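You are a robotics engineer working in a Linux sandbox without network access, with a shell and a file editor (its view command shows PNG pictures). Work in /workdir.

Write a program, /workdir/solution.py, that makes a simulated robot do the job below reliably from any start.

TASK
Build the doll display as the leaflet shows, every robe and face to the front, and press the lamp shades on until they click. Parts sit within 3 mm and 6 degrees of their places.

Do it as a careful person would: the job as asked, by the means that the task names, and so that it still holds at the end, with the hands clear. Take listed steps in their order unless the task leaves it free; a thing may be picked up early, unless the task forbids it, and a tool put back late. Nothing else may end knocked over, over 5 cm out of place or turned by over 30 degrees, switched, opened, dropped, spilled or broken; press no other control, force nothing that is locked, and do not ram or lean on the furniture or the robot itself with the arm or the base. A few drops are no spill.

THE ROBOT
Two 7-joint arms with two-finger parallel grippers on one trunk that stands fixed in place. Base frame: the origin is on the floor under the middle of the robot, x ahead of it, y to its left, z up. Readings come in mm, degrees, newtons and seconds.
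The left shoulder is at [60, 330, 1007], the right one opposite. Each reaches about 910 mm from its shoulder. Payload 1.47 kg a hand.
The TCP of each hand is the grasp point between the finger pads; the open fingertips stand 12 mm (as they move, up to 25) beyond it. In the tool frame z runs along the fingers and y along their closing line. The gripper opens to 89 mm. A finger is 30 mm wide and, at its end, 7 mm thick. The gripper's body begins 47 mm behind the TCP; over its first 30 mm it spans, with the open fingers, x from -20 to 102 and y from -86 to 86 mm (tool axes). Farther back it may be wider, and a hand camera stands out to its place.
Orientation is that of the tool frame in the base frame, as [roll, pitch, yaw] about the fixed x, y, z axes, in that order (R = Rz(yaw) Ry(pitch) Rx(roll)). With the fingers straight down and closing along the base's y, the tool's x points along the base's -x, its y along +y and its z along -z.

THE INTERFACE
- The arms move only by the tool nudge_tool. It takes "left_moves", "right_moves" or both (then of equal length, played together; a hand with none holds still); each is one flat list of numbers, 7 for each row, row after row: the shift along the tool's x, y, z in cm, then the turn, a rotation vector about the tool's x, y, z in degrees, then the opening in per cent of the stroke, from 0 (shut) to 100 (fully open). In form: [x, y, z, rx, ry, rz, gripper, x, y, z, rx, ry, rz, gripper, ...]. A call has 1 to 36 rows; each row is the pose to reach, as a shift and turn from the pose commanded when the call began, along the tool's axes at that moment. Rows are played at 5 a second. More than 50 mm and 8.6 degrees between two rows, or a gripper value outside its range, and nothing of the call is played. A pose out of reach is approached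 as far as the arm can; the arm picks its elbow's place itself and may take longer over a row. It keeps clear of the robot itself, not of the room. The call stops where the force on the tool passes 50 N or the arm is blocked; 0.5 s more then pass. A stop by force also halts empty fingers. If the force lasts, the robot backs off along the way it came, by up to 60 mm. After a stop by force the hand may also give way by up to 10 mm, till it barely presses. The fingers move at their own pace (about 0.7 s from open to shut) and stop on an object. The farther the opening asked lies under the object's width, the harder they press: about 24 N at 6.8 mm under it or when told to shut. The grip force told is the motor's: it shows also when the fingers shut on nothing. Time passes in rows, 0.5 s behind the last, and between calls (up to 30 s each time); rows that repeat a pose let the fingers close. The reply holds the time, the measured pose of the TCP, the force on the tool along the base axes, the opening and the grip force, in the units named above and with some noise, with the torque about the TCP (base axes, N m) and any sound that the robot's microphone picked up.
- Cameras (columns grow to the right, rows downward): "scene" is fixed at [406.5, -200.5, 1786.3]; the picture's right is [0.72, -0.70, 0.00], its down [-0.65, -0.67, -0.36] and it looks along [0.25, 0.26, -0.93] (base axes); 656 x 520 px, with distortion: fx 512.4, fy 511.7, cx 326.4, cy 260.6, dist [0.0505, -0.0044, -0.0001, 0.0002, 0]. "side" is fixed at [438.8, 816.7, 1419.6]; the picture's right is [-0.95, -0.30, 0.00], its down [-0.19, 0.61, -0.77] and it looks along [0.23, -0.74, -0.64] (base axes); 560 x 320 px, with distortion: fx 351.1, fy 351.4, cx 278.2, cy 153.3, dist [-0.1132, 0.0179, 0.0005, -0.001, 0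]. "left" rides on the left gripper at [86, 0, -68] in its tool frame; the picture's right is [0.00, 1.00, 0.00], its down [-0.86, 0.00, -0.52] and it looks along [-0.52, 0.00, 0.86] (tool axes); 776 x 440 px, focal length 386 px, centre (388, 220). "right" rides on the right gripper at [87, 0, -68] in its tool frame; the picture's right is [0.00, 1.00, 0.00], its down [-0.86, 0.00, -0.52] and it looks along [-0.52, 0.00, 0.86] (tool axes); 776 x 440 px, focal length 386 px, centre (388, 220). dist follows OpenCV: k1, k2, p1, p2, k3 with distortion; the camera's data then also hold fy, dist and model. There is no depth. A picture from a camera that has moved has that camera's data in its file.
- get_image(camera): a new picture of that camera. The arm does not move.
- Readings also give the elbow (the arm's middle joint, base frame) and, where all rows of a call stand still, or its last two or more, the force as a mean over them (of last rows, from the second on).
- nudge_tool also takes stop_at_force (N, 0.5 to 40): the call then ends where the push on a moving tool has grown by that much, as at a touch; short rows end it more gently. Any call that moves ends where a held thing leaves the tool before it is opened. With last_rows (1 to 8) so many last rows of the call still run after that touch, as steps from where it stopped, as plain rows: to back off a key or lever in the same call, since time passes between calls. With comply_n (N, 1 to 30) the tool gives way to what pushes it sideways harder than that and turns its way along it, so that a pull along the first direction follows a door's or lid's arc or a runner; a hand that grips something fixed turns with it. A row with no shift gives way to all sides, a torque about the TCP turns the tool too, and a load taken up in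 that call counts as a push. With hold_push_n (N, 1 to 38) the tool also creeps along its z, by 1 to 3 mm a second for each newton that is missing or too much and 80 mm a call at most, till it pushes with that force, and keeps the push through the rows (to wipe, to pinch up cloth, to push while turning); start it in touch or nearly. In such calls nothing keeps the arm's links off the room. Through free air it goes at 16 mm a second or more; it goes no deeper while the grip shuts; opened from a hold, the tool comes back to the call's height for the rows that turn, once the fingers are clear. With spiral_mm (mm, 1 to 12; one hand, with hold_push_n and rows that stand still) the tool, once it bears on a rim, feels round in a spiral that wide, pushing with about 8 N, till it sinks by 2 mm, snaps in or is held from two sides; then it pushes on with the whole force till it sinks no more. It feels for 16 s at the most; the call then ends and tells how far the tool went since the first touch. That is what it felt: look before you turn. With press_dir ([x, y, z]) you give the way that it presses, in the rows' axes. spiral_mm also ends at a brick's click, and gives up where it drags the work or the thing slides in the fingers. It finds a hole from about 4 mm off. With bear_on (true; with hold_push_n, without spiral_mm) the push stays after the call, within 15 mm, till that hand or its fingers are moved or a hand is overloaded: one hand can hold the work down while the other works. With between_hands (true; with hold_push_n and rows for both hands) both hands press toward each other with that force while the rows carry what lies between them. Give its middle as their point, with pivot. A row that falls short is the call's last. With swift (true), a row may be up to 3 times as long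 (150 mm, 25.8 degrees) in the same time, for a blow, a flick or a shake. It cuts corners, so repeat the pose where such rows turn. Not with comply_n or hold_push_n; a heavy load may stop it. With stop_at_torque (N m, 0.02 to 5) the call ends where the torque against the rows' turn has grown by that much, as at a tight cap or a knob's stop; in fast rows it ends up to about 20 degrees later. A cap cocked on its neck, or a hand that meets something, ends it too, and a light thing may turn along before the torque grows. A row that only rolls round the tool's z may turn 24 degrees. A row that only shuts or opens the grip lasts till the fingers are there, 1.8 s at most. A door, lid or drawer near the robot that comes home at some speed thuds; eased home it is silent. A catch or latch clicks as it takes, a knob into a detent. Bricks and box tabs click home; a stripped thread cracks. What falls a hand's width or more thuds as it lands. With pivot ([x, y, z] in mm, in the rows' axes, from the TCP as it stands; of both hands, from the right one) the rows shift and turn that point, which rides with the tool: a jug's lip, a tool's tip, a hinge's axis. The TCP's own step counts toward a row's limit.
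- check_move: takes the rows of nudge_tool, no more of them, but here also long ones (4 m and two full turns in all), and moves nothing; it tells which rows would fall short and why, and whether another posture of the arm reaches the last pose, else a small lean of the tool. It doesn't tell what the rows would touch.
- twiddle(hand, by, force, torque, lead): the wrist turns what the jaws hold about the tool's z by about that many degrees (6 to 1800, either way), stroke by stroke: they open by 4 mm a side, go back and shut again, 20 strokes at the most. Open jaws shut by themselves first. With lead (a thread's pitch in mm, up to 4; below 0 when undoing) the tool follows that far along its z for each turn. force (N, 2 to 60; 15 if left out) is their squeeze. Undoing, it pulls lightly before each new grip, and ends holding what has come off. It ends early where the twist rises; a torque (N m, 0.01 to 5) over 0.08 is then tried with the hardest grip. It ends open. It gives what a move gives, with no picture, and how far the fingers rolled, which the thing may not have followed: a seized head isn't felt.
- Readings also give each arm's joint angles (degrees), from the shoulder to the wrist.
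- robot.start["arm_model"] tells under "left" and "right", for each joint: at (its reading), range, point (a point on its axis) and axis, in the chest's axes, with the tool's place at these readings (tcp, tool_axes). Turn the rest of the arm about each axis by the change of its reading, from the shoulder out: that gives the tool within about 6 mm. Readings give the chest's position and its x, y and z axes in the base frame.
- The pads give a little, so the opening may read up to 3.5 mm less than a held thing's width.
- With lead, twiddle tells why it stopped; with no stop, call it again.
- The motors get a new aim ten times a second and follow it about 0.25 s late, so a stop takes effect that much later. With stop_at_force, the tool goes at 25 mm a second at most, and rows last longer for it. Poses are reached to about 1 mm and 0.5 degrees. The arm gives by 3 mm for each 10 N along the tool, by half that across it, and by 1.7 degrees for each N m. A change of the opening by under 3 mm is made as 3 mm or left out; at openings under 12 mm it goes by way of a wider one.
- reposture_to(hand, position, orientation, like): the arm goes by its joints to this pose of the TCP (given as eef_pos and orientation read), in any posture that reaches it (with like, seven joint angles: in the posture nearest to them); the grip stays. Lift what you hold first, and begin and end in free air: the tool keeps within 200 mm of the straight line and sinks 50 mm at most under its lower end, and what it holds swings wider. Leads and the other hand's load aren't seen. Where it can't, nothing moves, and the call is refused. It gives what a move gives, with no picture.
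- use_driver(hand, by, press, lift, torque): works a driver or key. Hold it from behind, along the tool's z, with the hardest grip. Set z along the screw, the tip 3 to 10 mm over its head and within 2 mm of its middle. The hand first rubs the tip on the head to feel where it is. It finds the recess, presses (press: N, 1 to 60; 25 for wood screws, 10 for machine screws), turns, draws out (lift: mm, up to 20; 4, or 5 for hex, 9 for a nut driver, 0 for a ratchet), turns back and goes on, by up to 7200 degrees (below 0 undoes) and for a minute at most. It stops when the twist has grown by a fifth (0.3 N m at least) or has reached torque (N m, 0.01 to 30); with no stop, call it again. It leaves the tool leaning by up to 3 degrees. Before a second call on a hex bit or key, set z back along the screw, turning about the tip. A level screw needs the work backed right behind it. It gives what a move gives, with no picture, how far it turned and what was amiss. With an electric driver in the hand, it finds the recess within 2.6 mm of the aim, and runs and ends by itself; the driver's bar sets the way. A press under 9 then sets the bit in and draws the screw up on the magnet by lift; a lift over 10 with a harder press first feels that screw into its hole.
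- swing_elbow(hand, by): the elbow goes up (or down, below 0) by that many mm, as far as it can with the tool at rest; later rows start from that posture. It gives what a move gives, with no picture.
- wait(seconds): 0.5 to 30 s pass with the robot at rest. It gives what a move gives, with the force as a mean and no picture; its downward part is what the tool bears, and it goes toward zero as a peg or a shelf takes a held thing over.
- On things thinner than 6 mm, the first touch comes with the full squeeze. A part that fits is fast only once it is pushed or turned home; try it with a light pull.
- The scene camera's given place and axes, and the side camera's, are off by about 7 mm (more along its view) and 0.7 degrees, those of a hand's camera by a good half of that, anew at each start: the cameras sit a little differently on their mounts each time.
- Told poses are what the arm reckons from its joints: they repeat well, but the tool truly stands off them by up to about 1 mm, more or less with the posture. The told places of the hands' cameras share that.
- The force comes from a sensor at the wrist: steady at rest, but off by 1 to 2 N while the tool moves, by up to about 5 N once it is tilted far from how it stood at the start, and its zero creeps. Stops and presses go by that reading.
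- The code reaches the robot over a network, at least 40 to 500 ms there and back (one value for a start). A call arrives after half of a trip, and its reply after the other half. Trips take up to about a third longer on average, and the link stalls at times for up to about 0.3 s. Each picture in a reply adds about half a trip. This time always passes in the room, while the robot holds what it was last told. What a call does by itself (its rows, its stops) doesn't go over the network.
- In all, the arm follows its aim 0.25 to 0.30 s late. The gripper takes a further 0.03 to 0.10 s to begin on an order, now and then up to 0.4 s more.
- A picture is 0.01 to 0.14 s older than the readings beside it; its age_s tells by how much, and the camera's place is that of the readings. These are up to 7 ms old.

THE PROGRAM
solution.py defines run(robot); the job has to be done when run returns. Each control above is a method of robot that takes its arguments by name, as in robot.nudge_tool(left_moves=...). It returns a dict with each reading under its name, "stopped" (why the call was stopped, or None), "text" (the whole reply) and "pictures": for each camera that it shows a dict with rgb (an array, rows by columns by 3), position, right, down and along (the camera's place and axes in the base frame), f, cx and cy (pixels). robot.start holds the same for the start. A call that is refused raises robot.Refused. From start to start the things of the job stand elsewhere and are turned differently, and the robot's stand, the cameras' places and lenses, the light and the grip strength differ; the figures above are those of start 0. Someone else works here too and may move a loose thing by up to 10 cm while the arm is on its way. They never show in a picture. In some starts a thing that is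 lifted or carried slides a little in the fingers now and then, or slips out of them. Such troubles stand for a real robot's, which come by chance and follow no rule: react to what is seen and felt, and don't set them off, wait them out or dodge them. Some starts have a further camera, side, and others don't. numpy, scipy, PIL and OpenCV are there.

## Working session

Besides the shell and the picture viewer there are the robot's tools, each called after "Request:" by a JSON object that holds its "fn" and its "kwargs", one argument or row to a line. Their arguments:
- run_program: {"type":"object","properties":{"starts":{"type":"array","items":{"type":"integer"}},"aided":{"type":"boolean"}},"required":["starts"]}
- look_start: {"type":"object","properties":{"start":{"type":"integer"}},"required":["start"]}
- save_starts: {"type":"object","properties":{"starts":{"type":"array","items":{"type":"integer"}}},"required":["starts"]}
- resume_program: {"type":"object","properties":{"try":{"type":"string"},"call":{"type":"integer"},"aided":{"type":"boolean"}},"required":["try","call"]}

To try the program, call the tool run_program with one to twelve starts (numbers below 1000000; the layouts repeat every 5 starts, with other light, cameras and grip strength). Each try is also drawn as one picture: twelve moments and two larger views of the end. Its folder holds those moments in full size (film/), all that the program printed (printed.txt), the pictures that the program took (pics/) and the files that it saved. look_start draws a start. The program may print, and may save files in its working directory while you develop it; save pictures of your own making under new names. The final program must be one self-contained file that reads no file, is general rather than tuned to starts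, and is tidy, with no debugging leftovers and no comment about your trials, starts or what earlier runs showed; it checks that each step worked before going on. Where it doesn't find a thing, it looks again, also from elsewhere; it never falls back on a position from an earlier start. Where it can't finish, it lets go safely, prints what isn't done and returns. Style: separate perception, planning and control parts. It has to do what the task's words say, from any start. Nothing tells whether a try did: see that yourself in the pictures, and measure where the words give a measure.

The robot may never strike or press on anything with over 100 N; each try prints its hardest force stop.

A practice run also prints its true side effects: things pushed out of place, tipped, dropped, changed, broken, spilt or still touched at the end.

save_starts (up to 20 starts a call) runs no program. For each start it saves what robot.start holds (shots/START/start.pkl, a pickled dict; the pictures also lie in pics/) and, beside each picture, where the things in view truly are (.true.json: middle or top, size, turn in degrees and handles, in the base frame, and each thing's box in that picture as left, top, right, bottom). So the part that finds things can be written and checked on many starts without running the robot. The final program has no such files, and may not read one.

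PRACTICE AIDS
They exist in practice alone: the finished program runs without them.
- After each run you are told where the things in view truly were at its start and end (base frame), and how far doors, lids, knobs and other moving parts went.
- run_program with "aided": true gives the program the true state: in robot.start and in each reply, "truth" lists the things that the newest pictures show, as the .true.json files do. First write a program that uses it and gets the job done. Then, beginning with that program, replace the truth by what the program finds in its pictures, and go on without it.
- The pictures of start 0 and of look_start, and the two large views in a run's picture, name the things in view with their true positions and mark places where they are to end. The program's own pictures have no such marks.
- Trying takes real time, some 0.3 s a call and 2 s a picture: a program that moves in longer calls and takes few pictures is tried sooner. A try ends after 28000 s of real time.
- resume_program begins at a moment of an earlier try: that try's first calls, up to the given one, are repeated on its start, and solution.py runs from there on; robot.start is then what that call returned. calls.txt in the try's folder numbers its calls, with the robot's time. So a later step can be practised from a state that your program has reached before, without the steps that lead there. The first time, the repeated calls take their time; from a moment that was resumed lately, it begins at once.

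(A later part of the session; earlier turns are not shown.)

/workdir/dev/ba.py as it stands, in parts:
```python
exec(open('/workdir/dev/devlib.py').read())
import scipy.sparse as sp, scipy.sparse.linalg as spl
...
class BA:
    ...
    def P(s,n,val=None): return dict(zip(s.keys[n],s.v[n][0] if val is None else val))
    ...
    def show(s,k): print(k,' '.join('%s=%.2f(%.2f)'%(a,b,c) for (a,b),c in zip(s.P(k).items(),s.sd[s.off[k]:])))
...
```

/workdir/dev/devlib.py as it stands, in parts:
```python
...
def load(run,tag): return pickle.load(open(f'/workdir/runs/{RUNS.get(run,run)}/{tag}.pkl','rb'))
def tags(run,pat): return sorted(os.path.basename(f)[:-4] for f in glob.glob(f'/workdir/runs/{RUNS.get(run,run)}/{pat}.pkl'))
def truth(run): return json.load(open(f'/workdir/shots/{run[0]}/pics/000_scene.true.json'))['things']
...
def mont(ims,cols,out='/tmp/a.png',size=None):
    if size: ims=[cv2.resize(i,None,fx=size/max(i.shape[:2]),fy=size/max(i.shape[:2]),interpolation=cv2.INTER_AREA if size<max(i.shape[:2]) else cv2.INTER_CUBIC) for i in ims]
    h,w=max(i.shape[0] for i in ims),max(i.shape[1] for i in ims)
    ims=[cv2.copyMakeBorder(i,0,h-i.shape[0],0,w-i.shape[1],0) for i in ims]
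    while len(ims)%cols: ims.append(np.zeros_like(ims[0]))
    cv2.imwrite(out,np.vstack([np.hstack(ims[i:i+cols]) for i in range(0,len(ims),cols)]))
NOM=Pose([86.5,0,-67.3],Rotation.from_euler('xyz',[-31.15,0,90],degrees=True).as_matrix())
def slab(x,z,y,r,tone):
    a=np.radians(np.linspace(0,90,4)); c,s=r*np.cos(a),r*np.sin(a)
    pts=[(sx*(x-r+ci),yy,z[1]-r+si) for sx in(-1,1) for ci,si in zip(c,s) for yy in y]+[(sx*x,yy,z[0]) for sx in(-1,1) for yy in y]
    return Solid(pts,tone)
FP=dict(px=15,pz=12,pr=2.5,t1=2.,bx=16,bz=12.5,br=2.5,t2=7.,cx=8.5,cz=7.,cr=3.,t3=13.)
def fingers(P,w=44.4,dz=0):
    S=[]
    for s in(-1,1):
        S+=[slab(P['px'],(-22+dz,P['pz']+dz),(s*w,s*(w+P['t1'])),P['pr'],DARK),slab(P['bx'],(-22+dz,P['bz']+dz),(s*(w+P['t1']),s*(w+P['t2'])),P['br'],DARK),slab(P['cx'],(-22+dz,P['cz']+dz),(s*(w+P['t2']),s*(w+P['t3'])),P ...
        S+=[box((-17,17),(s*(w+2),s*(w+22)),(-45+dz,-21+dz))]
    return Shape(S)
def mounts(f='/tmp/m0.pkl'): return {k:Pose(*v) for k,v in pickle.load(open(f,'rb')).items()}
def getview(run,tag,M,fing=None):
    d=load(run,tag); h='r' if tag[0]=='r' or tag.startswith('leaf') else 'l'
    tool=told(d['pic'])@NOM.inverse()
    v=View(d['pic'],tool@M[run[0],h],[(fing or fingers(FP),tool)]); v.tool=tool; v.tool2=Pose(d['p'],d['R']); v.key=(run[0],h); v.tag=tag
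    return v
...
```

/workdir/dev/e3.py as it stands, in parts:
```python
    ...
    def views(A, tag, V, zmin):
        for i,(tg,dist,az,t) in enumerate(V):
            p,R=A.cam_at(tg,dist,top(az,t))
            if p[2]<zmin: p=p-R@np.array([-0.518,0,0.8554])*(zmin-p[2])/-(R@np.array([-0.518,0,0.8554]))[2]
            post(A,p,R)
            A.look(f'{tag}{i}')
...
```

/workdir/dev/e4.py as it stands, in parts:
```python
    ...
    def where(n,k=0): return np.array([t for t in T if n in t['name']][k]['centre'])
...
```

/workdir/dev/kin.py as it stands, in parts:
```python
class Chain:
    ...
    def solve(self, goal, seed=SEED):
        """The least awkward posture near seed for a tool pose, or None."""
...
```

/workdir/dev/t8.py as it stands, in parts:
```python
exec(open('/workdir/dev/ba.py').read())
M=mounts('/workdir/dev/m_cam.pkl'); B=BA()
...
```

```bash
cd /workdir/dev; cat > s0_head.py <<'E'
"""Builds the doll display of the leaflet with two arms and their hand cameras.

Lengths are in mm and angles in degrees. A thing's frame has its origin under its middle, x to its back,
y to the left as seen from the front, and z up.
"""
import itertools
from dataclasses import dataclass
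from functools import cached_property, lru_cache

import cv2
import numpy as np
from scipy.ndimage import gaussian_filter1d, maximum_filter1d
from scipy.spatial import ConvexHull
from scipy.spatial.transform import Rotation

# ------------------------------------------------------------------------------------------------ geometry

UP = np.array([0., 0., 1.])


def unit(v):
    v = np.asarray(v, float)
    return v / np.maximum(np.linalg.norm(v, axis=-1, keepdims=True), 1e-9)


def wrap(angle, period=360.):
    return (angle + period / 2) % period - period / 2


def rotation(axes, *angles):
    """Rotation matrices for angles (numbers or arrays) about the named axes, as scipy names them."""
    return Rotation.from_euler(axes, np.stack(np.broadcast_arrays(*angles), axis=-1), degrees=True).as_matrix()


class Pose:
    """A place and a rotation. a @ b chains two poses; a(points) maps points."""

    def __init__(self, p=(0, 0, 0), R=None):
        self.p = np.array(p, float)
        self.R = np.eye(3) if R is None else np.array(R, float)

    @staticmethod
    def upright(p, yaw=0.):
        return Pose(p, rotation('xyz', 0, 0, yaw))

    def __matmul__(self, other):
        return Pose(self(other.p), self.R @ other.R)

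    def __call__(self, points):
        return np.asarray(points, float) @ self.R.T + self.p

    def inverse(self):
        return Pose(-self.R.T @ self.p, self.R.T)

    def shifted(self, by):
        return Pose(self.p + by, self.R)

    def turned(self, rotvec, about):
        """This pose after a turn (a rotation vector in the outer axes) about a point."""
        turn = Rotation.from_rotvec(np.array(rotvec, float), degrees=True).as_matrix()
        return Pose(about + turn @ (self.p - about), turn @ self.R)

    def turn_to(self, other):
        return Rotation.from_matrix(other.R @ self.R.T).as_rotvec(degrees=True)

    def toward(self, other, share):
        return self.turned(share * self.turn_to(other), self.p).shifted(share * (other.p - self.p))

    @property
    def yaw(self):
        return np.degrees(np.arctan2(self.R[1, 0] - self.R[0, 1], self.R[0, 0] + self.R[1, 1]))

    @property
    def tilt(self):
        return np.degrees(np.arccos(np.clip(self.R[2, 2], -1, 1)))


E
cat > s1_solids.py <<'E'
def ring(radius, z, at=(0, 0), count=40):
    """A closed level circle, counter-clockwise."""
    angle = np.linspace(0, 2 * np.pi, count + 1)
    return np.c_[at[0] + radius * np.cos(angle), at[1] + radius * np.sin(angle), np.full(count + 1, z)]


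FACINGS = unit(np.concatenate([ring(np.cos(e), np.sin(e), count=16)[:-1] for e in np.radians([-60, -30, 0, 15, 30, 60])]
                              + [[UP, -UP]]))
ANY, DARK, LIGHT, RED = np.zeros(3), unit([-1, -1, -1]), unit([1, 1, 1]), unit([2, -1, -1])


class Solid:
    """A convex piece. tone: the colour direction in which its outline stands out (None: it isn't traced)."""

    def __init__(self, points, paint=None, tone=ANY):
        self.points, self.paint, self.tone = np.asarray(points, float), paint, tone
        self.centre = (self.points.min(0) + self.points.max(0)) / 2
        self.radius = np.linalg.norm(self.points - self.centre, axis=1).max()
        self.normals = FACINGS
        if len(self.points) <= 40:
            self.normals = np.unique(ConvexHull(self.points).equations[:, :3].round(5), axis=0)
        self.offsets = (self.points @ self.normals.T).max(0)

    def distance(self, points):
        return (points @ self.normals.T - self.offsets).max(-1)

    def crossing(self, origins, ways, grow=0.):
        """How far along their ways lines enter and leave the piece, grown by so many mm."""
        rate = ways @ self.normals.T
        at = (self.offsets + grow - origins @ self.normals.T) / np.where(np.abs(rate) < 1e-9, 1e-9, rate)
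        return np.where(rate <= -1e-9, at, -np.inf).max(-1), np.where(rate > -1e-9, at, np.inf).min(-1)

    def surface(self, spacing):
        """Points spread over the piece's faces, and the normals there."""
        hull, random = ConvexHull(self.points), np.random.default_rng(0)
        corners = self.points[hull.simplices]
        area = np.cumsum(np.linalg.norm(np.cross(corners[:, 1] - corners[:, 0], corners[:, 2] - corners[:, 0]), axis=1)) / 2
        faces = np.searchsorted(area, np.arange(0, area[-1], spacing ** 2))
        return np.einsum('nk,nkc->nc', random.dirichlet([1, 1, 1], len(faces)), corners[faces]), hull.equations[faces, :3]


class Mark:
    """A painted edge or a rim. Seen from outside, the side that has the tone lies left of its points' way."""

    def __init__(self, points, normals, tone):
        self.points, self.tone = np.asarray(points, float), tone
        self.normals = np.broadcast_to(unit(normals), self.points.shape)


class Shape:
    """Solids and marks. white tells which points of the surface are painted over in white."""

    def __init__(self, solids, marks=(), white=None):
        self.solids, self.marks, self.white = list(solids), list(marks), white
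        self.points = np.concatenate([piece.points for piece in self.solids + self.marks])
        self.centre = (self.points.min(0) + self.points.max(0)) / 2
        self.radius = np.linalg.norm(self.points - self.centre, axis=1).max()
        self.height = self.points[:, 2].max()

    def distance(self, points):
        return np.min([solid.distance(points) for solid in self.solids], axis=0)

    def hides(self, pose, eye, points, grow=0., own=None):
        """Which points the shape hides from the eye; own gives for each point a solid to leave out."""
        back = pose.inverse()
        eye, points = back(eye), back(points)
        rays, length, hidden = unit(points - eye), np.linalg.norm(points - eye, axis=1), np.zeros(len(points), bool)
        for index, solid in enumerate(self.solids):
            to = solid.centre - eye
            near = to @ to - (rays @ to) ** 2 < (solid.radius + 2) ** 2
            if own is not None:
                near &= own != index
            if near.any():
                enter, leave = solid.crossing(eye, rays[near], grow)
                hidden[near] |= (enter < leave) & (leave > 0) & (enter < length[near] - 0.5)
        return hidden

    @cached_property
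    def spots(self):
        """Some 200 points of the painted outer surface: places, normals and paints."""
        solids = [solid for solid in self.solids if solid.paint]
        spacing = np.sqrt(sum(ConvexHull(solid.points).area for solid in solids) / 240)
        samples = [solid.surface(spacing) for solid in solids]
        points, normals = (np.concatenate(part) for part in zip(*samples))
        paints = np.repeat([PAINTS.index(solid.paint) for solid in solids], [len(places) for places, _ in samples])
        if self.white:
            paints[self.white(points)] = PAINTS.index('white')
        outer = self.distance(points + 0.2 * normals) > -0.6
        return points[outer], normals[outer], paints[outer]


def lathe(profile, paint=None, tone=ANY, at=(0, 0), count=40):
    return Solid(np.concatenate([ring(r, z, at, count)[:-1] for r, z in profile]), paint, tone)


def arc(radius, z, rise, start=-87, end=87):
    """The profile of an upright ellipsoid between two latitudes."""
    return [(radius * np.cos(e), z + rise * np.sin(e)) for e in np.radians(np.linspace(start, end, (end - start) // 8))]


def box(x, y, z, paint=None, tone=ANY):
    return Solid(list(itertools.product(x, y, z)), paint, tone)


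def frame(x, y, z, tone):
    """A level rectangle whose inside has the tone."""
    return Mark([(x[i], y[j], z) for i, j in ((0, 0), (1, 0), (1, 1), (0, 1), (0, 0))], UP, tone)


def motif(radius, z, rise, half, tone):
    """A mark on an ellipsoid's front, from the (longitude, latitude) of its right half, taken upward."""
    whole = np.radians([(-a, e) for a, e in half[::-1]] + half)
    a, e = (np.interp(np.arange(0, len(whole) - 0.9, 0.2), np.arange(len(whole)), v) for v in whole.T)
    ways = np.c_[-np.cos(e) * np.cos(a), -np.cos(e) * np.sin(a), np.sin(e)]
    return Mark(ways * [radius, radius, rise] + [0, 0, z], ways / [radius, radius, rise], tone)


E
cat > s3_fit.py <<'E'
# ------------------------------------------------------------------------------------------------ perception

# Each paint's looks beside the table's grey: (red - green) and (blue - green) over brightness, and log brightness.
SWATCHES = [('grey', 0, 0, 0), ('grey', 0, 0, -0.35), ('black', 0.05, -0.02, -0.8), ('black', 0.1, -0.08, -1.4),
            ('white', 0.03, -0.01, 0.4), ('white', 0.07, -0.07, 0.15), ('red', 0.68, 0.02, 0), ('red', 0.62, 0, -0.7),
            ('red', 0.42, 0, 0.25), ('pink', 0.38, 0.11, 0.2), ('pink', 0.33, 0.1, -0.25), ('wood', 0.24, -0.22, 0.05),
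            ('wood', 0.28, -0.24, -0.55), ('gold', 0.28, -0.44, -0.3), ('gold', 0.2, -0.45, 0.25), ('yellow', 0.21, -0.64, 0.1),
            ('blue', -0.15, 0.45, -0.5), ('purple', 0.25, 0.52, -0.3), ('green', -0.42, -0.3, -0.5)]
PAINTS = sorted({paint for paint, *_ in SWATCHES})
UNSEEN, EXPLAINED = len(PAINTS), len(PAINTS) + 1


class View:
    """A picture with its camera's pose (x right, y down, z along) and the shapes that ride in front of it."""

    def __init__(self, picture, camera, riders=()):
        self.rgb = np.asarray(picture['rgb'], np.float32)
        self.f, self.centre = picture['f'], np.array([picture['cx'], picture['cy']]) - 0.5
        self.size = np.array(self.rgb.shape[1::-1])
        self.camera, self.riders = camera, list(riders)

    def project(self, points):
        local = (points - self.camera.p) @ self.camera.R
        return self.centre + self.f * local[..., :2] / np.maximum(local[..., 2:], 1.)

    def at_height(self, pixels, z):
        flat = (pixels - self.centre) / self.f
        rays = np.c_[flat, np.ones(len(flat))] @ self.camera.R.T
        return self.camera.p + rays * ((z - self.camera.p[2]) / np.minimum(rays[:, 2], -1e-3))[:, None]

    def contains(self, pixels, border=3):
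        return np.all((pixels > border) & (pixels < self.size - 1 - border), axis=-1)

    def sample(self, pixels):
        grid = pixels.astype(np.float32)
        return cv2.remap(self.rgb, grid[..., 0], grid[..., 1], cv2.INTER_LINEAR, borderMode=cv2.BORDER_REPLICATE)

    def cover(self, shape, pose, grow=2):
        """The pixels that a shape covers."""
        mask = np.zeros(self.rgb.shape[:2], np.uint8)
        for solid in shape.solids:
            outline = cv2.convexHull(self.project(pose(solid.points)).clip(-9999, 9999).astype(np.int32))
            cv2.fillConvexPoly(mask, outline, 1)
        return cv2.dilate(mask, np.ones((2 * grow + 1,) * 2, np.uint8)) > 0

    @cached_property
    def paints(self):
        """Each pixel's paint, judged against the grey of the table."""
        pixels = np.mgrid[4:self.size[0]:8, 4:self.size[1]:8].reshape(2, -1).T
        colours = self.rgb[pixels[:, 1], pixels[:, 0]]
        plain = (np.ptp(colours, axis=1) < 0.25 * colours.max(1)) & (colours.max(1) > 90)
        table = plain & in_workspace(self.at_height(pixels, TABLE))
        grey = np.median(colours[table], axis=0) if table.sum() > 30 else np.full(3, 140.)
        relative = (cv2.blur(self.rgb, (3, 3)) + 2) / grey.astype(np.float32)
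        red, green, blue = cv2.split(relative)
        bright = np.maximum(np.maximum(red, green), blue)
        warm, cool, level = (red - green) / bright, (blue - green) / bright, np.log(bright)
        nearest = np.argmin([(warm - w) ** 2 + (cool - c) ** 2 + 0.1 * (level - l) ** 2 for _, w, c, l in SWATCHES], axis=0)
        paints = np.array([PAINTS.index(paint) for paint, *_ in SWATCHES], np.uint8)[nearest]
        for shape, pose in self.riders:
            paints[self.cover(shape, pose)] = UNSEEN
        return paints

    def unexplained(self, bodies):
        """The paints without those that the given shapes account for."""
        paints = self.paints.copy()
        for shape, pose in bodies:
            paints[self.cover(shape, pose) & np.isin(paints, shape.spots[2])] = EXPLAINED
        return paints


def likeness(shape, places, turns, views, images):
    """For each pose, how well the paints in the views agree with the shape's (0 to 1), and how much of it they show."""
    points, normals, paints = shape.spots
    credit = np.tile(0.5 * np.isin(np.arange(EXPLAINED + 1), paints), (len(points), 1))
    credit[np.arange(len(points)), paints] = 1
    points, normals = points @ turns.transpose(0, 2, 1) + places[:, None], normals @ turns.transpose(0, 2, 1)
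    total = seen = shown = 0
    for view, image in zip(views, images):
        facing = np.maximum(np.einsum('hnc,hc->hn', normals, unit(view.camera.p - points[:, 0])), 0)
        pixels = view.project(points)
        inside = view.contains(pixels, 0)
        u, v = np.moveaxis(np.rint(pixels * inside[..., None]).astype(int), -1, 0)
        found = image[v, u]
        weight = facing * inside * (found != UNSEEN) / facing.sum(1, keepdims=True)
        total = total + np.sum(weight * credit[np.arange(len(paints)), found], axis=1)
        seen, shown = seen + weight.sum(1), np.maximum(shown, weight.sum(1))
    return total / np.maximum(seen, 0.6), shown


def spread(pixels, spacing):
    """Even samples along a polyline, as (segment, share of it); those at its sharp corners are left out."""
    steps = np.diff(pixels, axis=0)
    lengths = np.linalg.norm(steps, axis=1)
    ends = np.r_[0, np.cumsum(lengths)]
    at = np.arange(spacing / 2, min(ends[-1], 6000), spacing)
    segment, before, after = (np.clip(np.searchsorted(ends, at + d) - 1, 0, len(steps) - 1) for d in (0, -1.5, 1.5))
    smooth = np.sum(unit(steps[before]) * unit(steps[after]), axis=1) > 0.6
    return segment[smooth], ((at - ends[segment]) / np.maximum(lengths[segment], 1e-9))[smooth]


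class Outline:
    """The edges of a shape that a view should show: points on the shape, outward normals in the picture, tones."""

    def __init__(self, shape, pose, view, blockers=(), spacing=3.):
        rows, first, eye = [np.zeros((0, 9))], 0, view.camera.p
        everywhere = pose(shape.points)
        for index, piece in enumerate(shape.solids + shape.marks):
            start, first = first, first + len(piece.points)
            points = everywhere[start:first]
            if piece.tone is None or ((points - eye) @ view.camera.R[:, 2]).min() < 10:
                continue
            pixels = view.project(points)
            if isinstance(piece, Solid):
                order = cv2.convexHull(pixels.astype(np.float32), clockwise=True, returnPoints=False)[:, 0]
                order, facing = np.r_[order, order[0]], np.ones(len(points), bool)
            else:
                order = np.arange(len(points))
                facing = np.sum(piece.normals @ pose.R.T * unit(eye - points), axis=1) > 0.25
                if not facing.any():
                    continue
            segment, share = spread(pixels[order], spacing)
            a, b = order[segment], order[segment + 1]
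            way = unit(pixels[b] - pixels[a])
            rows.append(np.c_[start + a, start + b, share, -way[:, 1], way[:, 0], np.full(len(a), index),
                              np.tile(piece.tone, (len(a), 1))][facing[a]])
        rows = np.concatenate(rows)
        a, b, share = rows[:, 0].astype(int), rows[:, 1].astype(int), rows[:, 2:3]
        points = shape.points[a] * (1 - share) + shape.points[b] * share
        world = pose(points)
        seen = view.contains(view.project(world))
        seen[seen] &= ~shape.hides(pose, eye, world[seen], -0.8, rows[seen, 5])
        for other, other_pose in list(blockers) + view.riders:
            if other is not shape or not np.allclose(other_pose.p, pose.p, atol=8):
                seen[seen] &= ~other.hides(other_pose, eye, world[seen], 0.8)
        self.view, self.points, self.rows = view, points[seen], rows[seen]
        self.normals, self.tones = rows[seen, 3:5], rows[seen, 6:]

    def across(self, pose):
        """Where the points fall, in pixels along their normals."""
        return np.sum(self.view.project(pose(self.points)) * self.normals, axis=1)

    def edge_strength(self, pose, reach):
        """How strong an edge of the right tone lies at each half pixel along each normal."""
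        offsets = np.arange(-reach, reach + 0.01, 0.5)
        lines = self.view.project(pose(self.points))[:, None] + offsets[:, None] * self.normals[:, None]
        sideways = self.normals[:, None, ::-1] * [1, -1]
        colours = sum(self.view.sample(lines + k * sideways) for k in (-1, 0, 1)) / 3
        inward = -2 * gaussian_filter1d(colours, 1.2, axis=1, order=1)
        size = np.linalg.norm(inward, axis=2)
        toned = np.einsum('nsc,nc->ns', inward, self.tones)
        return np.where(self.tones.any(1)[:, None], np.clip(2.5 * toned, 0, size), size)


def nearest_edges(strength, reach, width):
    """Offset (px) and strength of the most telling edge on each search line."""
    offsets = np.arange(-reach, reach + 0.01, 0.5)
    before, here, after = strength[:, :-2], strength[:, 1:-1], strength[:, 2:]
    merit = np.where((here > before) & (here >= after), here / (here + 12) * np.exp(-(offsets[1:-1] / width) ** 2 / 2), 0)
    best = merit.argmax(1)[:, None]
    before, here, after = (np.take_along_axis(v, best, 1)[:, 0] for v in (before, here, after))
    shift = np.clip(0.25 * (before - after) / np.minimum(before - 2 * here + after, -1e-6), -0.25, 0.25)
    return offsets[best[:, 0] + 1] + shift, np.where(merit.max(1) > 0, here, 0)


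class Fit:
    """The pose at which a shape's edges lie on those in the views.

    slack is how far the guess may be off, along and about the given axes, with turns about a point of the shape.
    score is the share of the edge samples that were met, count their number.
    """

    def __init__(self, shape, guess, views, slack, blockers=(), axes=np.eye(3), pivot=None):
        self.guess, self.slack, self.axes, self.blockers = guess, np.array(slack, float), axes, blockers
        self.sights = [(shape, view) for view in views]
        self.pivot = guess(shape.centre if pivot is None else pivot)
        self.state = np.zeros(len(slack))
        for breadth in (1., 0.25):
            self.search(breadth)
        for width in (2., 1.2, 0.7):
            self.refine(width)

    @property
    def pose(self):
        return self.pose_at(self.state)

    def pose_at(self, state):
        move = state * self.slack
        return self.guess.turned(self.axes @ move[3:6], self.pivot).shifted(self.axes @ move[:3])

    def sighted_at(self, state):
        """The pose to be drawn in each view."""
        return [self.pose_at(state)] * len(self.sights)

    def linearise(self, spacing):
        """The outlines with their poses, and how their samples move with the state."""
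        steps = np.r_[np.zeros((1, len(self.state))), 1e-3 * np.eye(len(self.state))]
        outlines, slopes = [], [np.zeros((0, len(self.state)))]
        for (shape, view), poses in zip(self.sights, zip(*(self.sighted_at(self.state + step) for step in steps))):
            outline = Outline(shape, poses[0], view, self.blockers, spacing * max(1., shape.radius / 70))
            if len(outline.points):
                places = np.array([outline.across(pose) for pose in poses])
                outlines.append((outline, poses[0]))
                slopes.append(1e3 * (places[1:] - places[0]).T)
        return outlines, np.concatenate(slopes)

    def search(self, breadth):
        """A random search over the slack that narrows in on the best overlap with strong edges."""
        outlines, slopes = self.linearise(4.5)
        if not outlines:
            return
        extent = breadth * np.percentile(np.linalg.norm(slopes, axis=1), 90)
        reach = int(np.clip(1.5 * extent + 3, 4, 90))
        strength = np.concatenate([outline.edge_strength(pose, reach) for outline, pose in outlines])
        strength = (strength / (strength + 12)).astype(np.float32)
        strength[:, [0, -1]] = 0
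        random, lines = np.random.default_rng(0), np.arange(len(strength))
        tries, scatter = np.zeros((1, 6)), 0.7 * breadth
        for count in (1500, 600, 600, 600):
            tries = np.r_[tries, random.choice(tries, count) + scatter * random.normal(size=(count, 6))]
            blur = max(1., 0.25 * extent * scatter / breadth)
            table = gaussian_filter1d(maximum_filter1d(strength, 2 * int(blur) + 1, axis=1), blur, axis=1)
            columns = np.clip(np.rint(2 * (tries @ slopes.T + reach)), 0, 4 * reach).astype(int)
            merit = table[lines, columns].mean(1) - 0.004 * np.sum((tries + self.state) ** 2, axis=1)
            tries, scatter = tries[np.argsort(-merit)[:20]], 0.35 * scatter
        self.state = self.state + tries[0]

    def refine(self, width):
        """A robust least-squares step onto the edges within about width pixels."""
        self.outlines, slopes = self.linearise(3.)
        self.score = self.count = 0
        if not self.outlines:
            return
        strength = np.concatenate([outline.edge_strength(pose, 6) for outline, pose in self.outlines])
        offsets, strength = nearest_edges(strength, 6, 1.5 * width)
        step = np.zeros(len(self.state))
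        for _ in range(5):
            weights = strength ** 2 / (strength ** 2 + 100) / (1 + ((offsets - slopes @ step) / width) ** 2) ** 2
            normal = slopes.T @ (weights[:, None] * slopes) + np.eye(len(step))
            step = np.linalg.solve(normal, slopes.T @ (weights * offsets) - self.state)
        self.state = self.state + step
        met = (np.abs(offsets - slopes @ step) < 1.) & (strength > 4)
        self.score, self.count = met.mean(), int(met.sum())
        self.spread = self.slack * np.sqrt(np.diag(np.linalg.inv(normal)))


def propose(shape, views, known, level, lying, count=3):
    """Likely poses of a shape, best first, from the paints that the known shapes leave unexplained.

    Its lowest point is sought near the given level: either upright, or lying in any way.
    """
    random, images = np.random.default_rng(0), [view.unexplained(known) for view in views]
    main = np.bincount(shape.spots[2]).argmax()
    seeds = np.concatenate([view.at_height(2. * np.argwhere(image[::2, ::2] == main)[:, ::-1],
                                           level + (12 if lying else shape.centre[2]))
                            for view, image in zip(views, images)])
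    seeds = seeds[in_workspace(seeds)]
    if not len(seeds):
        return []
    cells = np.unique(np.rint(seeds[:, :2] / 4), axis=0) * 4
    # A try is x and y of the middle, height of the lowest point, heading, lean and spin.
    tries = np.c_[random.choice(cells, 2500), np.full(2500, level), random.uniform(0, 360, (2500, 3)) * [1, 0.5 * lying, lying]]
    scatter = np.array([0.4 * shape.radius] * 2 + [12 * lying, 40, 25 * lying, 60 * lying])
    corners = shape.points[ConvexHull(shape.points).vertices][::1 + len(shape.points) // 300] - shape.centre
    for _ in range(6):
        turns = rotation('ZYZ', *tries[:, 3:].T)
        places = np.c_[tries[:, :2], np.maximum(tries[:, 2], level) - (turns[:, 2] @ corners.T).min(1)] - turns @ shape.centre
        merit = likeness(shape, places, turns, views, images)[0]
        order, leaders = np.argsort(-merit), []
        while len(order) and len(leaders) < count + 2:
            near = np.linalg.norm(tries[order, :2] - tries[order[0], :2], axis=1) < min(shape.radius, 30)
            leaders.append(order[near][:6])
            order = order[~near]
        best = [(merit[group[0]], Pose(places[group[0]], turns[group[0]])) for group in leaders]
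        tries = tries[np.concatenate(leaders)]
        tries = np.r_[tries, random.choice(tries, 700) + scatter * random.normal(size=(700, 6))]
        scatter = 0.55 * scatter
    return [pose for merit, pose in best[:count] if merit > 0.35]


E
cat > kitp.py <<'E'
TABLE=740.
def in_workspace(p): return (p[...,0]>485)&(p[...,0]<900)&(np.abs(p[...,1])<630)
def peg(r,z,at,h=12): return lathe([(r,z),(r,z+h-3),(r-1.5,z+h)],'wood',LIGHT,at,16)
def dais(P):
    z=P['h']
    S=[box((-80,80),(-150,150),(0,z),'black',DARK),box((-76,-12),(-95,95),(z-1,z+P['mt']),'red',None)]
    S+=[lathe([(P['fr'],z),(P['fr'],z+P['fh']-3),(P['frt'],z+P['fh'])],'wood',unit([0,1,.3]),(-46,k*60),16) for k in(-1,0,1)]+[lathe([(P['br'],z),(P['br'],z+P['bh']-3),(P['brt'],z+P['bh'])],'wood',LIGHT,(26,k*75),16) for k in(-1,1)]
    Mk=[frame((-76,-12),(-95,95),z+P['mt'],RED)]
    Mk+=[frame((68-P['sw'],68+P['sw']),(k*90-P['sl'],k*90+P['sl']),z,DARK) for k in(-1,0,1)]
    Mk+=[frame((-46-P['qw'],-46+P['qw']),(k*122-P['qw'],k*122+P['qw']),z,ANY) for k in(-1,1)]
    return Shape(S,Mk)
def stepshape(P):
    z=P['h']
    return Shape([box((-P['L'],P['L']),(-P['W'],P['W']),(0,z),'red',RED)]+[lathe([(P['fr'],z),(P['fr'],z+P['fh']-3),(P['frt'],z+P['fh'])],'wood',unit([0,1,.3]),(0,k*42),16) for k in(-1,1)],
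       [Mark(ring(P['hr'],z,(0,k*110),16),UP,DARK) for k in(-1,1)])
def body(P,R,h,paint):
    m=lambda half,tone: motif(R,h/4,.75*h,half,tone)
    WH=unit([0,1,1])
    def white(p):
        a=np.degrees(np.abs(np.arctan2(p[:,1],-p[:,0]))); e=np.degrees(np.arcsin(np.clip((p[:,2]-h/4)/(.75*h),-1,1)))
        return (a<P['a1']*np.minimum(1,(e-P['e0'])/(70-P['e0'])))|((a<22)&(e<8)&(p[:,2]>.5))
    return Shape([lathe([(.92*R,0),(.97*R,.04*h),(.992*R,.12*h)]+arc(R,h/4,.75*h*P['s'],0,int(np.degrees(np.arccos(4.2/R)))),paint)],
        [Mark(ring(4.15,P['top'],count=20),UP,DARK),m([(0,P['e0']),(P['a1'],70),(P['a2'],77)],WH),m([(0,P['e1']),(P['a3'],70),(P['a4'],77)],WH),m([(0,P['e2']),(P['a5'],70),(P['a6'],77)],-WH)],white)
def head(P,kind):
    z=26.5
    S=[lathe(arc(12.5,z,12.75),'black'),lathe([(2.6,0),(4,3),(4,15)],'wood',count=16)]
    Mk=[motif(12.5,z,12.75,[(0,-70),(45,-58),(70,-32),(P['f0'],-10),(P['f1'],6),(P['f2'],24),(40,P['f3']),(20,P['f4']),(0,P['f5'])],LIGHT)]
    if kind=='bare': S+=[lathe(arc(P['kr'],P['kz'],P['kr']),'black',DARK,(P['kx'],0),16)]
    if kind=='hat': S+=[lathe([(P['r0'],37),(P['r1'],P['z1'])],'black',DARK,count=20),box((P['x0'],P['x1']),(-P['w'],P['w']),(40,P['z2']),'black',DARK)]
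    if kind=='crown':
        S+=[lathe([(5,38),(P['r1'],P['z1'])],'gold',None,count=12)]
        a=np.radians(np.arange(13)*30+P['a']); r=np.where(np.arange(13)%2,P['r1'],P['r2'])
        Mk+=[Mark(np.c_[r*np.cos(a),r*np.sin(a),np.full(13,P['z1'])],UP,unit([1,.8,0]))]
    def white(p):
        a=np.degrees(np.arctan2(p[:,1],-p[:,0])); e=np.degrees(np.arctan2(p[:,2]-z,np.hypot(p[:,0],p[:,1])))
        return (np.hypot(a/74,(e+11)/59.5)<1)&(np.hypot(p[:,0],p[:,1])>4.5)
    return Shape(S,Mk,white)
def shade(P):
    return Shape([lathe([(P['r%d'%i],z) for i,z in enumerate((0,4,8,12,16.5,21,25,29,33))],'white'),lathe([(P['cr'],33),(P['cr'],P['h'])],'black')])
def stem(P):
    return Shape([lathe([(2.8,0),(4.2,3),(4.2,12)],'black',count=16),lathe([(P['fr'],P['z0']),(P['fr'],P['z1']),(P['sr'],P['z2'])],'black',DARK),lathe([(P['sr'],P['z2']),(P['sr'],P['z3'])],'black',ANY,count=24),
        lathe([(P['sr'],P['z3']),(P['dr'],P['z4']),(P['dr'],P['z5'])],'black'),lathe([(P['pr'],P['z5']),(P['pr'],P['h']-2.5),(P['pt'],P['h'])],'gold',unit([1,.7,-.5]),count=16)])
def tree(P,paint):
    return Shape([box((-P['w'],P['w']),(-P['w'],P['w']),(0,P['ph']),'wood'),lathe([(2.5,P['ph']),(2.5,34)],'black',count=12),
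        lathe([(2.5,P['z0']),(P['r1'],P['z1'])]+arc(P['r'],P['z'],P['rise'],0,87),paint)])
def leaf(P):
    t,w,h,b=P['t'],P['w'],P['h'],P['b']
    Mk=[Mark([(s*t,y,z) for y,z in [(-w+b,b),(w-b,b),(w-b,h-b),(-w+b,h-b),(-w+b,b)][::s]],[s,0,0],unit([1,.6,-.3])) for s in(-1,1)]
    return Shape([box((-t,t),(-w,w),(0,h),'gold',DARK)],Mk)
def block(P): return Shape([box((-P['L'],P['L']),(-P['W'],P['W']),(0,P['h']),'wood')],[frame((-P['L'],P['L']),(-P['W'],P['W']),P['h'],LIGHT)])
def slab(x,z,y,r,tone):
    a=np.radians(np.linspace(0,90,4)); c,s=r*np.cos(a),r*np.sin(a)
    return Solid([(sx*(x-r+ci),yy,z[1]-r+si) for sx in(-1,1) for ci,si in zip(c,s) for yy in y]+[(sx*x,yy,z[0]) for sx in(-1,1) for yy in y],None,tone)
def tipz(w): return 12.3+np.sqrt(55**2-(w/2-8.93)**2)-42.04
def fing(P,w=88.8):
    t=tipz(w)+P['dz']; y=w/2+P['dy']; S=[]
    for s in(-1,1):
        S+=[slab(P['px'],(t-40,t-P['pz']),(s*y,s*(y+P['t1'])),P['pr'],DARK),slab(P['bx'],(t-P['bl'],t),(s*(y+P['t1']),s*(y+P['t2'])),P['br'],DARK),slab(P['cx'],(t-40,t-P['cz']),(s*(y+P['t2']),s*(y+P['t3'])),P['cr'],DARK)]
        S+=[box((-19,19),(s*(y+2),s*(y+24)),(t-56,t-35),None,None)]
    return Shape(S)
FACE=dict(f0=74,f1=70,f2=60,f3=40,f4=47,f5=48.5)
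PAR=dict(dais=dict(h=19,mt=.35,fr=4.2,frt=3,fh=12,br=4.9,brt=3.5,bh=11.5,sw=3.2,sl=43.3,qw=13.45),step=dict(h=39.3,L=27.8,W=134.8,fr=4.2,frt=3,fh=12,hr=4.5),
 big=dict(s=1,top=46.35,e0=38,a1=50,a2=47,e1=53,a3=24,a4=22,e2=48,a5=31,a6=29),small=dict(s=1,top=39.4,e0=31,a1=58,a2=57,e1=49,a3=26,a4=26,e2=44,a5=33,a6=32),
 bare=dict(FACE,kr=4.8,kz=40.8,kx=.8),hat=dict(FACE,r0=6.2,r1=5.4,z1=44.4,x0=5.3,x1=6.7,w=3.2,z2=62.3),crown=dict(FACE,r1=9,r2=11.5,z1=49.5,a=30),
 shade=dict(r0=10.5,r1=13.5,r2=15.7,r3=17,r4=17.5,r5=17,r6=15.7,r7=13.5,r8=11,cr=11.3,h=36),
 stem=dict(fr=12,z0=12,z1=14,z2=18,sr=6,z3=55,z4=59,z5=61,dr=11,pr=3,pt=2.2,h=73),tree=dict(w=13,ph=22,z0=31,r1=16.5,z1=38,r=17.3,z=46,rise=20),
 leaf=dict(t=3,w=43,h=155,b=3),hblock=dict(L=45,W=78,h=22),sblock=dict(L=23,W=52,h=21),rack=dict(L=52,W=70,h=20),
 fing=dict(dz=0,dy=0,px=15,pz=1,pr=3,t1=2,bx=16,bl=38,br=3,t2=7,cx=8.5,cz=7.5,cr=3,t3=13.3))
if os.path.exists('/workdir/dev/PAR.pkl'):
    for k,v in pickle.load(open('/workdir/dev/PAR.pkl','rb')).items(): PAR[k].update({a:b for a,b in v.items() if a in PAR[k]})
MK=dict(dais=dais,step=stepshape,big=lambda P,c='blue':body(P,25.9,47,c),small=lambda P,c='pink':body(P,21.9,40,c),bare=lambda P:head(P,'bare'),hat=lambda P:head(P,'hat'),crown=lambda P:head(P,'crown'),shade=shade,stem=stem,tree=lambda P,c='pink':tree(P,c),leaf=leaf,hblock=block,sblock=block,rack=block,fing=fing)
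E
python3 - <<'E'
s=open('/workdir/dev/devlib.py').read()
a=s.index('def slab'); b=s.index('def mounts')
s=s[:a]+"exec(open('/workdir/dev/kitp.py').read())\n"+s[b:]
s=s.replace("f='/tmp/m0.pkl'","f='/workdir/dev/m_cam.pkl'").replace("def getview(run,tag,M,fing=None)","def getview(run,tag,M)").replace("(fing or fingers(FP),tool)","(fing(PAR['fing'],d['w']),tool)")
open('/workdir/dev/devlib.py','w').write(s)
s=open('/workdir/dev/ba.py').read()
open('/workdir/dev/ba.py','w').write(s[:s.index('def peg')])
E
cat > t12.py <<'E'
exec(open('/workdir/dev/devlib.py').read())
M=mounts(); out={}
todo=[('dais','dais',None,0,1),('step','step',None,0,1),('leaf','leaf',None,6,3),('hblock','hblock',None,0,1),('rack','rack',None,0,1),('sblock','sblock',None,0,1)]+[(c,'big',c,0,1) for c in('blue','purple')]+[(c,'small',c,0,1) for c in('pink','yellow','green')]+[(c+'tree','tree',c,0,1) for c in('pink','green')]+[('shade','shade',None,0,2),('crown','crown',None,8,1),('hat','hat',None,8,1),('bare','bare',None,8,3),('stem','stem',None,9,2)]
for run in sys.argv[1]:
    VS=[getview(run,t,M) for t in tags(run,'[rl]s?')]; known=[]; t0=time.time(); T=truth(run)
    for name,k,c,z,n in todo:
        S=MK[k](PAR[k],*([c] if c else []))
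        for i in range(n):
            res=[]
            for g in propose(S,VS,known,740+z,False):
                f=Fit(S,g,VS,[5,5,1,.3+3*(k=='leaf'),.3+3*(k=='leaf'),8 if S.radius<45 else 3],known,pivot=[0,0,0])
                l=likeness(S,f.pose.p[None],f.pose.R[None],VS,[v.unexplained(known) for v in VS])[0][0]
                res.append((f.score*l,f.score,l,f.pose))
            res.sort(key=lambda r:-r[0])
            if not res: print(run,name,'NONE'); continue
            p=res[0][3]; known.append((S,p)); out[run,name,i]=(k,c,p.p,p.R)
            t=min(T,key=lambda t:np.hypot(*(t['centre'][:2]-p.p[:2])))
            print(run,name.ljust(9),p.p.round(),round(p.yaw),*['%.2f/%.2f'%r[1:3] for r in res], (t['name'][:9],(p.p[:2]-t['centre'][:2]).round(1),round(wrap(p.yaw-t['yaw']-90))) if np.hypot(*(t['centre'][:2]-p.p[:2]))<12 else '')
    print('time',time.time()-t0)
pickle.dump(out,open('/tmp/found.pkl','wb'))
pal=dict(grey=(128,128,128),black=(0,0,0),white=(255,255,255),red=(0,0,255),pink=(200,130,255),wood=(60,110,160),gold=(0,170,210),yellow=(0,255,255),blue=(255,0,0),purple=(200,0,140),green=(0,160,0))
pal=np.array([pal[p] for p in PAINTS]+[(60,60,0),(0,80,80)],np.uint8)
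mont([pal[VS[i].paints] for i in(0,1,3,4)],2)
E
python3 t12.py 1
```

```text
1 dais      [728.  49. 740.] 2 0.89/0.84 0.57/0.75 0.54/0.79 ('black dai', array([-0.7,  1.3]), 0)
1 step      [562.  42. 739.] -7 0.91/0.87 0.64/0.81 0.60/0.77 ('red step', array([-0.6,  0.7]), 0)
1 leaf      [708. 260. 745.] -85 0.66/0.69 0.38/0.53 0.16/0.67 ('gold scre', array([-1.1,  3.8]), -179)
1 leaf      [702. 350. 745.] -86 0.62/0.48 0.06/0.70 0.01/0.60 ('gold scre', array([ 0., -4.]), -180)
1 leaf      [ 798. -628.  746.] -154 0.08/0.56 0.06/0.45 0.01/0.62 
1 hblock    [ 480. -618.  740.] 44 0.24/1.00 0.07/1.00 0.02/1.00 
1 rack      [ 635. -628.  740.] -180 0.21/0.93 0.21/0.90 0.03/0.93 
1 sblock    [ 697. -237.  742.] 3 0.63/0.87 0.30/0.87 0.12/0.88 ('tall-hatt', array([3.3, 6. ]), 7)
1 blue      [ 822. -154.  741.] 17 0.84/0.57 ('blue doll', array([0.2, 0.7]), -1)
1 purple    [ 613. -244.  741.] -56 0.74/0.65 ('purple do', array([-0.6,  0.6]), -27)
1 pink      [ 814. -264.  740.] 12 0.88/0.70 0.42/0.59 0.35/0.46 ('pink doll', array([-0.4,  1. ]), -1)
1 yellow    [ 558. -162.  741.] -59 0.78/0.47 ('yellow do', array([-0.3,  0.4]), -32)
1 green     [ 624. -326.  741.] -6 0.87/0.68 0.41/0.28 ('green dol', array([-0.2,  0.9]), 1)
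1 pinktree  [595. 387. 740.] 74 0.71/0.74 0.43/0.65 0.37/0.68 
1 greentree [722. 451. 740.] 55 0.68/0.49 
1 shade     [ 820. -375.  740.] -84 0.86/0.79 0.85/0.78 0.47/0.61 
1 shade     [ 761. -362.  739.] -76 0.84/0.77 0.52/0.61 0.38/0.62 
1 crown     [ 744. -211.  748.] 8 0.63/0.72 0.66/0.67 0.62/0.72 ('bare doll', array([-0.8,  0.9]), 3)
1 hat       [ 694. -242.  748.] 1 0.79/0.72 0.62/0.82 0.59/0.78 ('tall-hatt', array([-0.3,  1.1]), 5)
1 bare      [ 747. -267.  748.] -14 0.82/0.77 0.80/0.78 0.30/0.64 ('bare doll', array([-0.6,  0.9]), -1)
1 bare      [ 741. -155.  748.] 24 0.80/0.78 0.43/0.63 0.38/0.69 ('bare doll', array([-0. ,  0.9]), 1)
1 bare      [573. 285. 748.] -165 0.40/0.64 0.36/0.69 0.37/0.64 ('black lam', array([5.3, 4.5]), -146)
1 stem      [549. 229. 750.] -166 0.61/0.52 0.59/0.12 0.06/0.23 
1 stem      [719. 367. 749.] -174 0.45/0.28 0.48/0.11 0.15/0.19 
time 25.091206789016724
```

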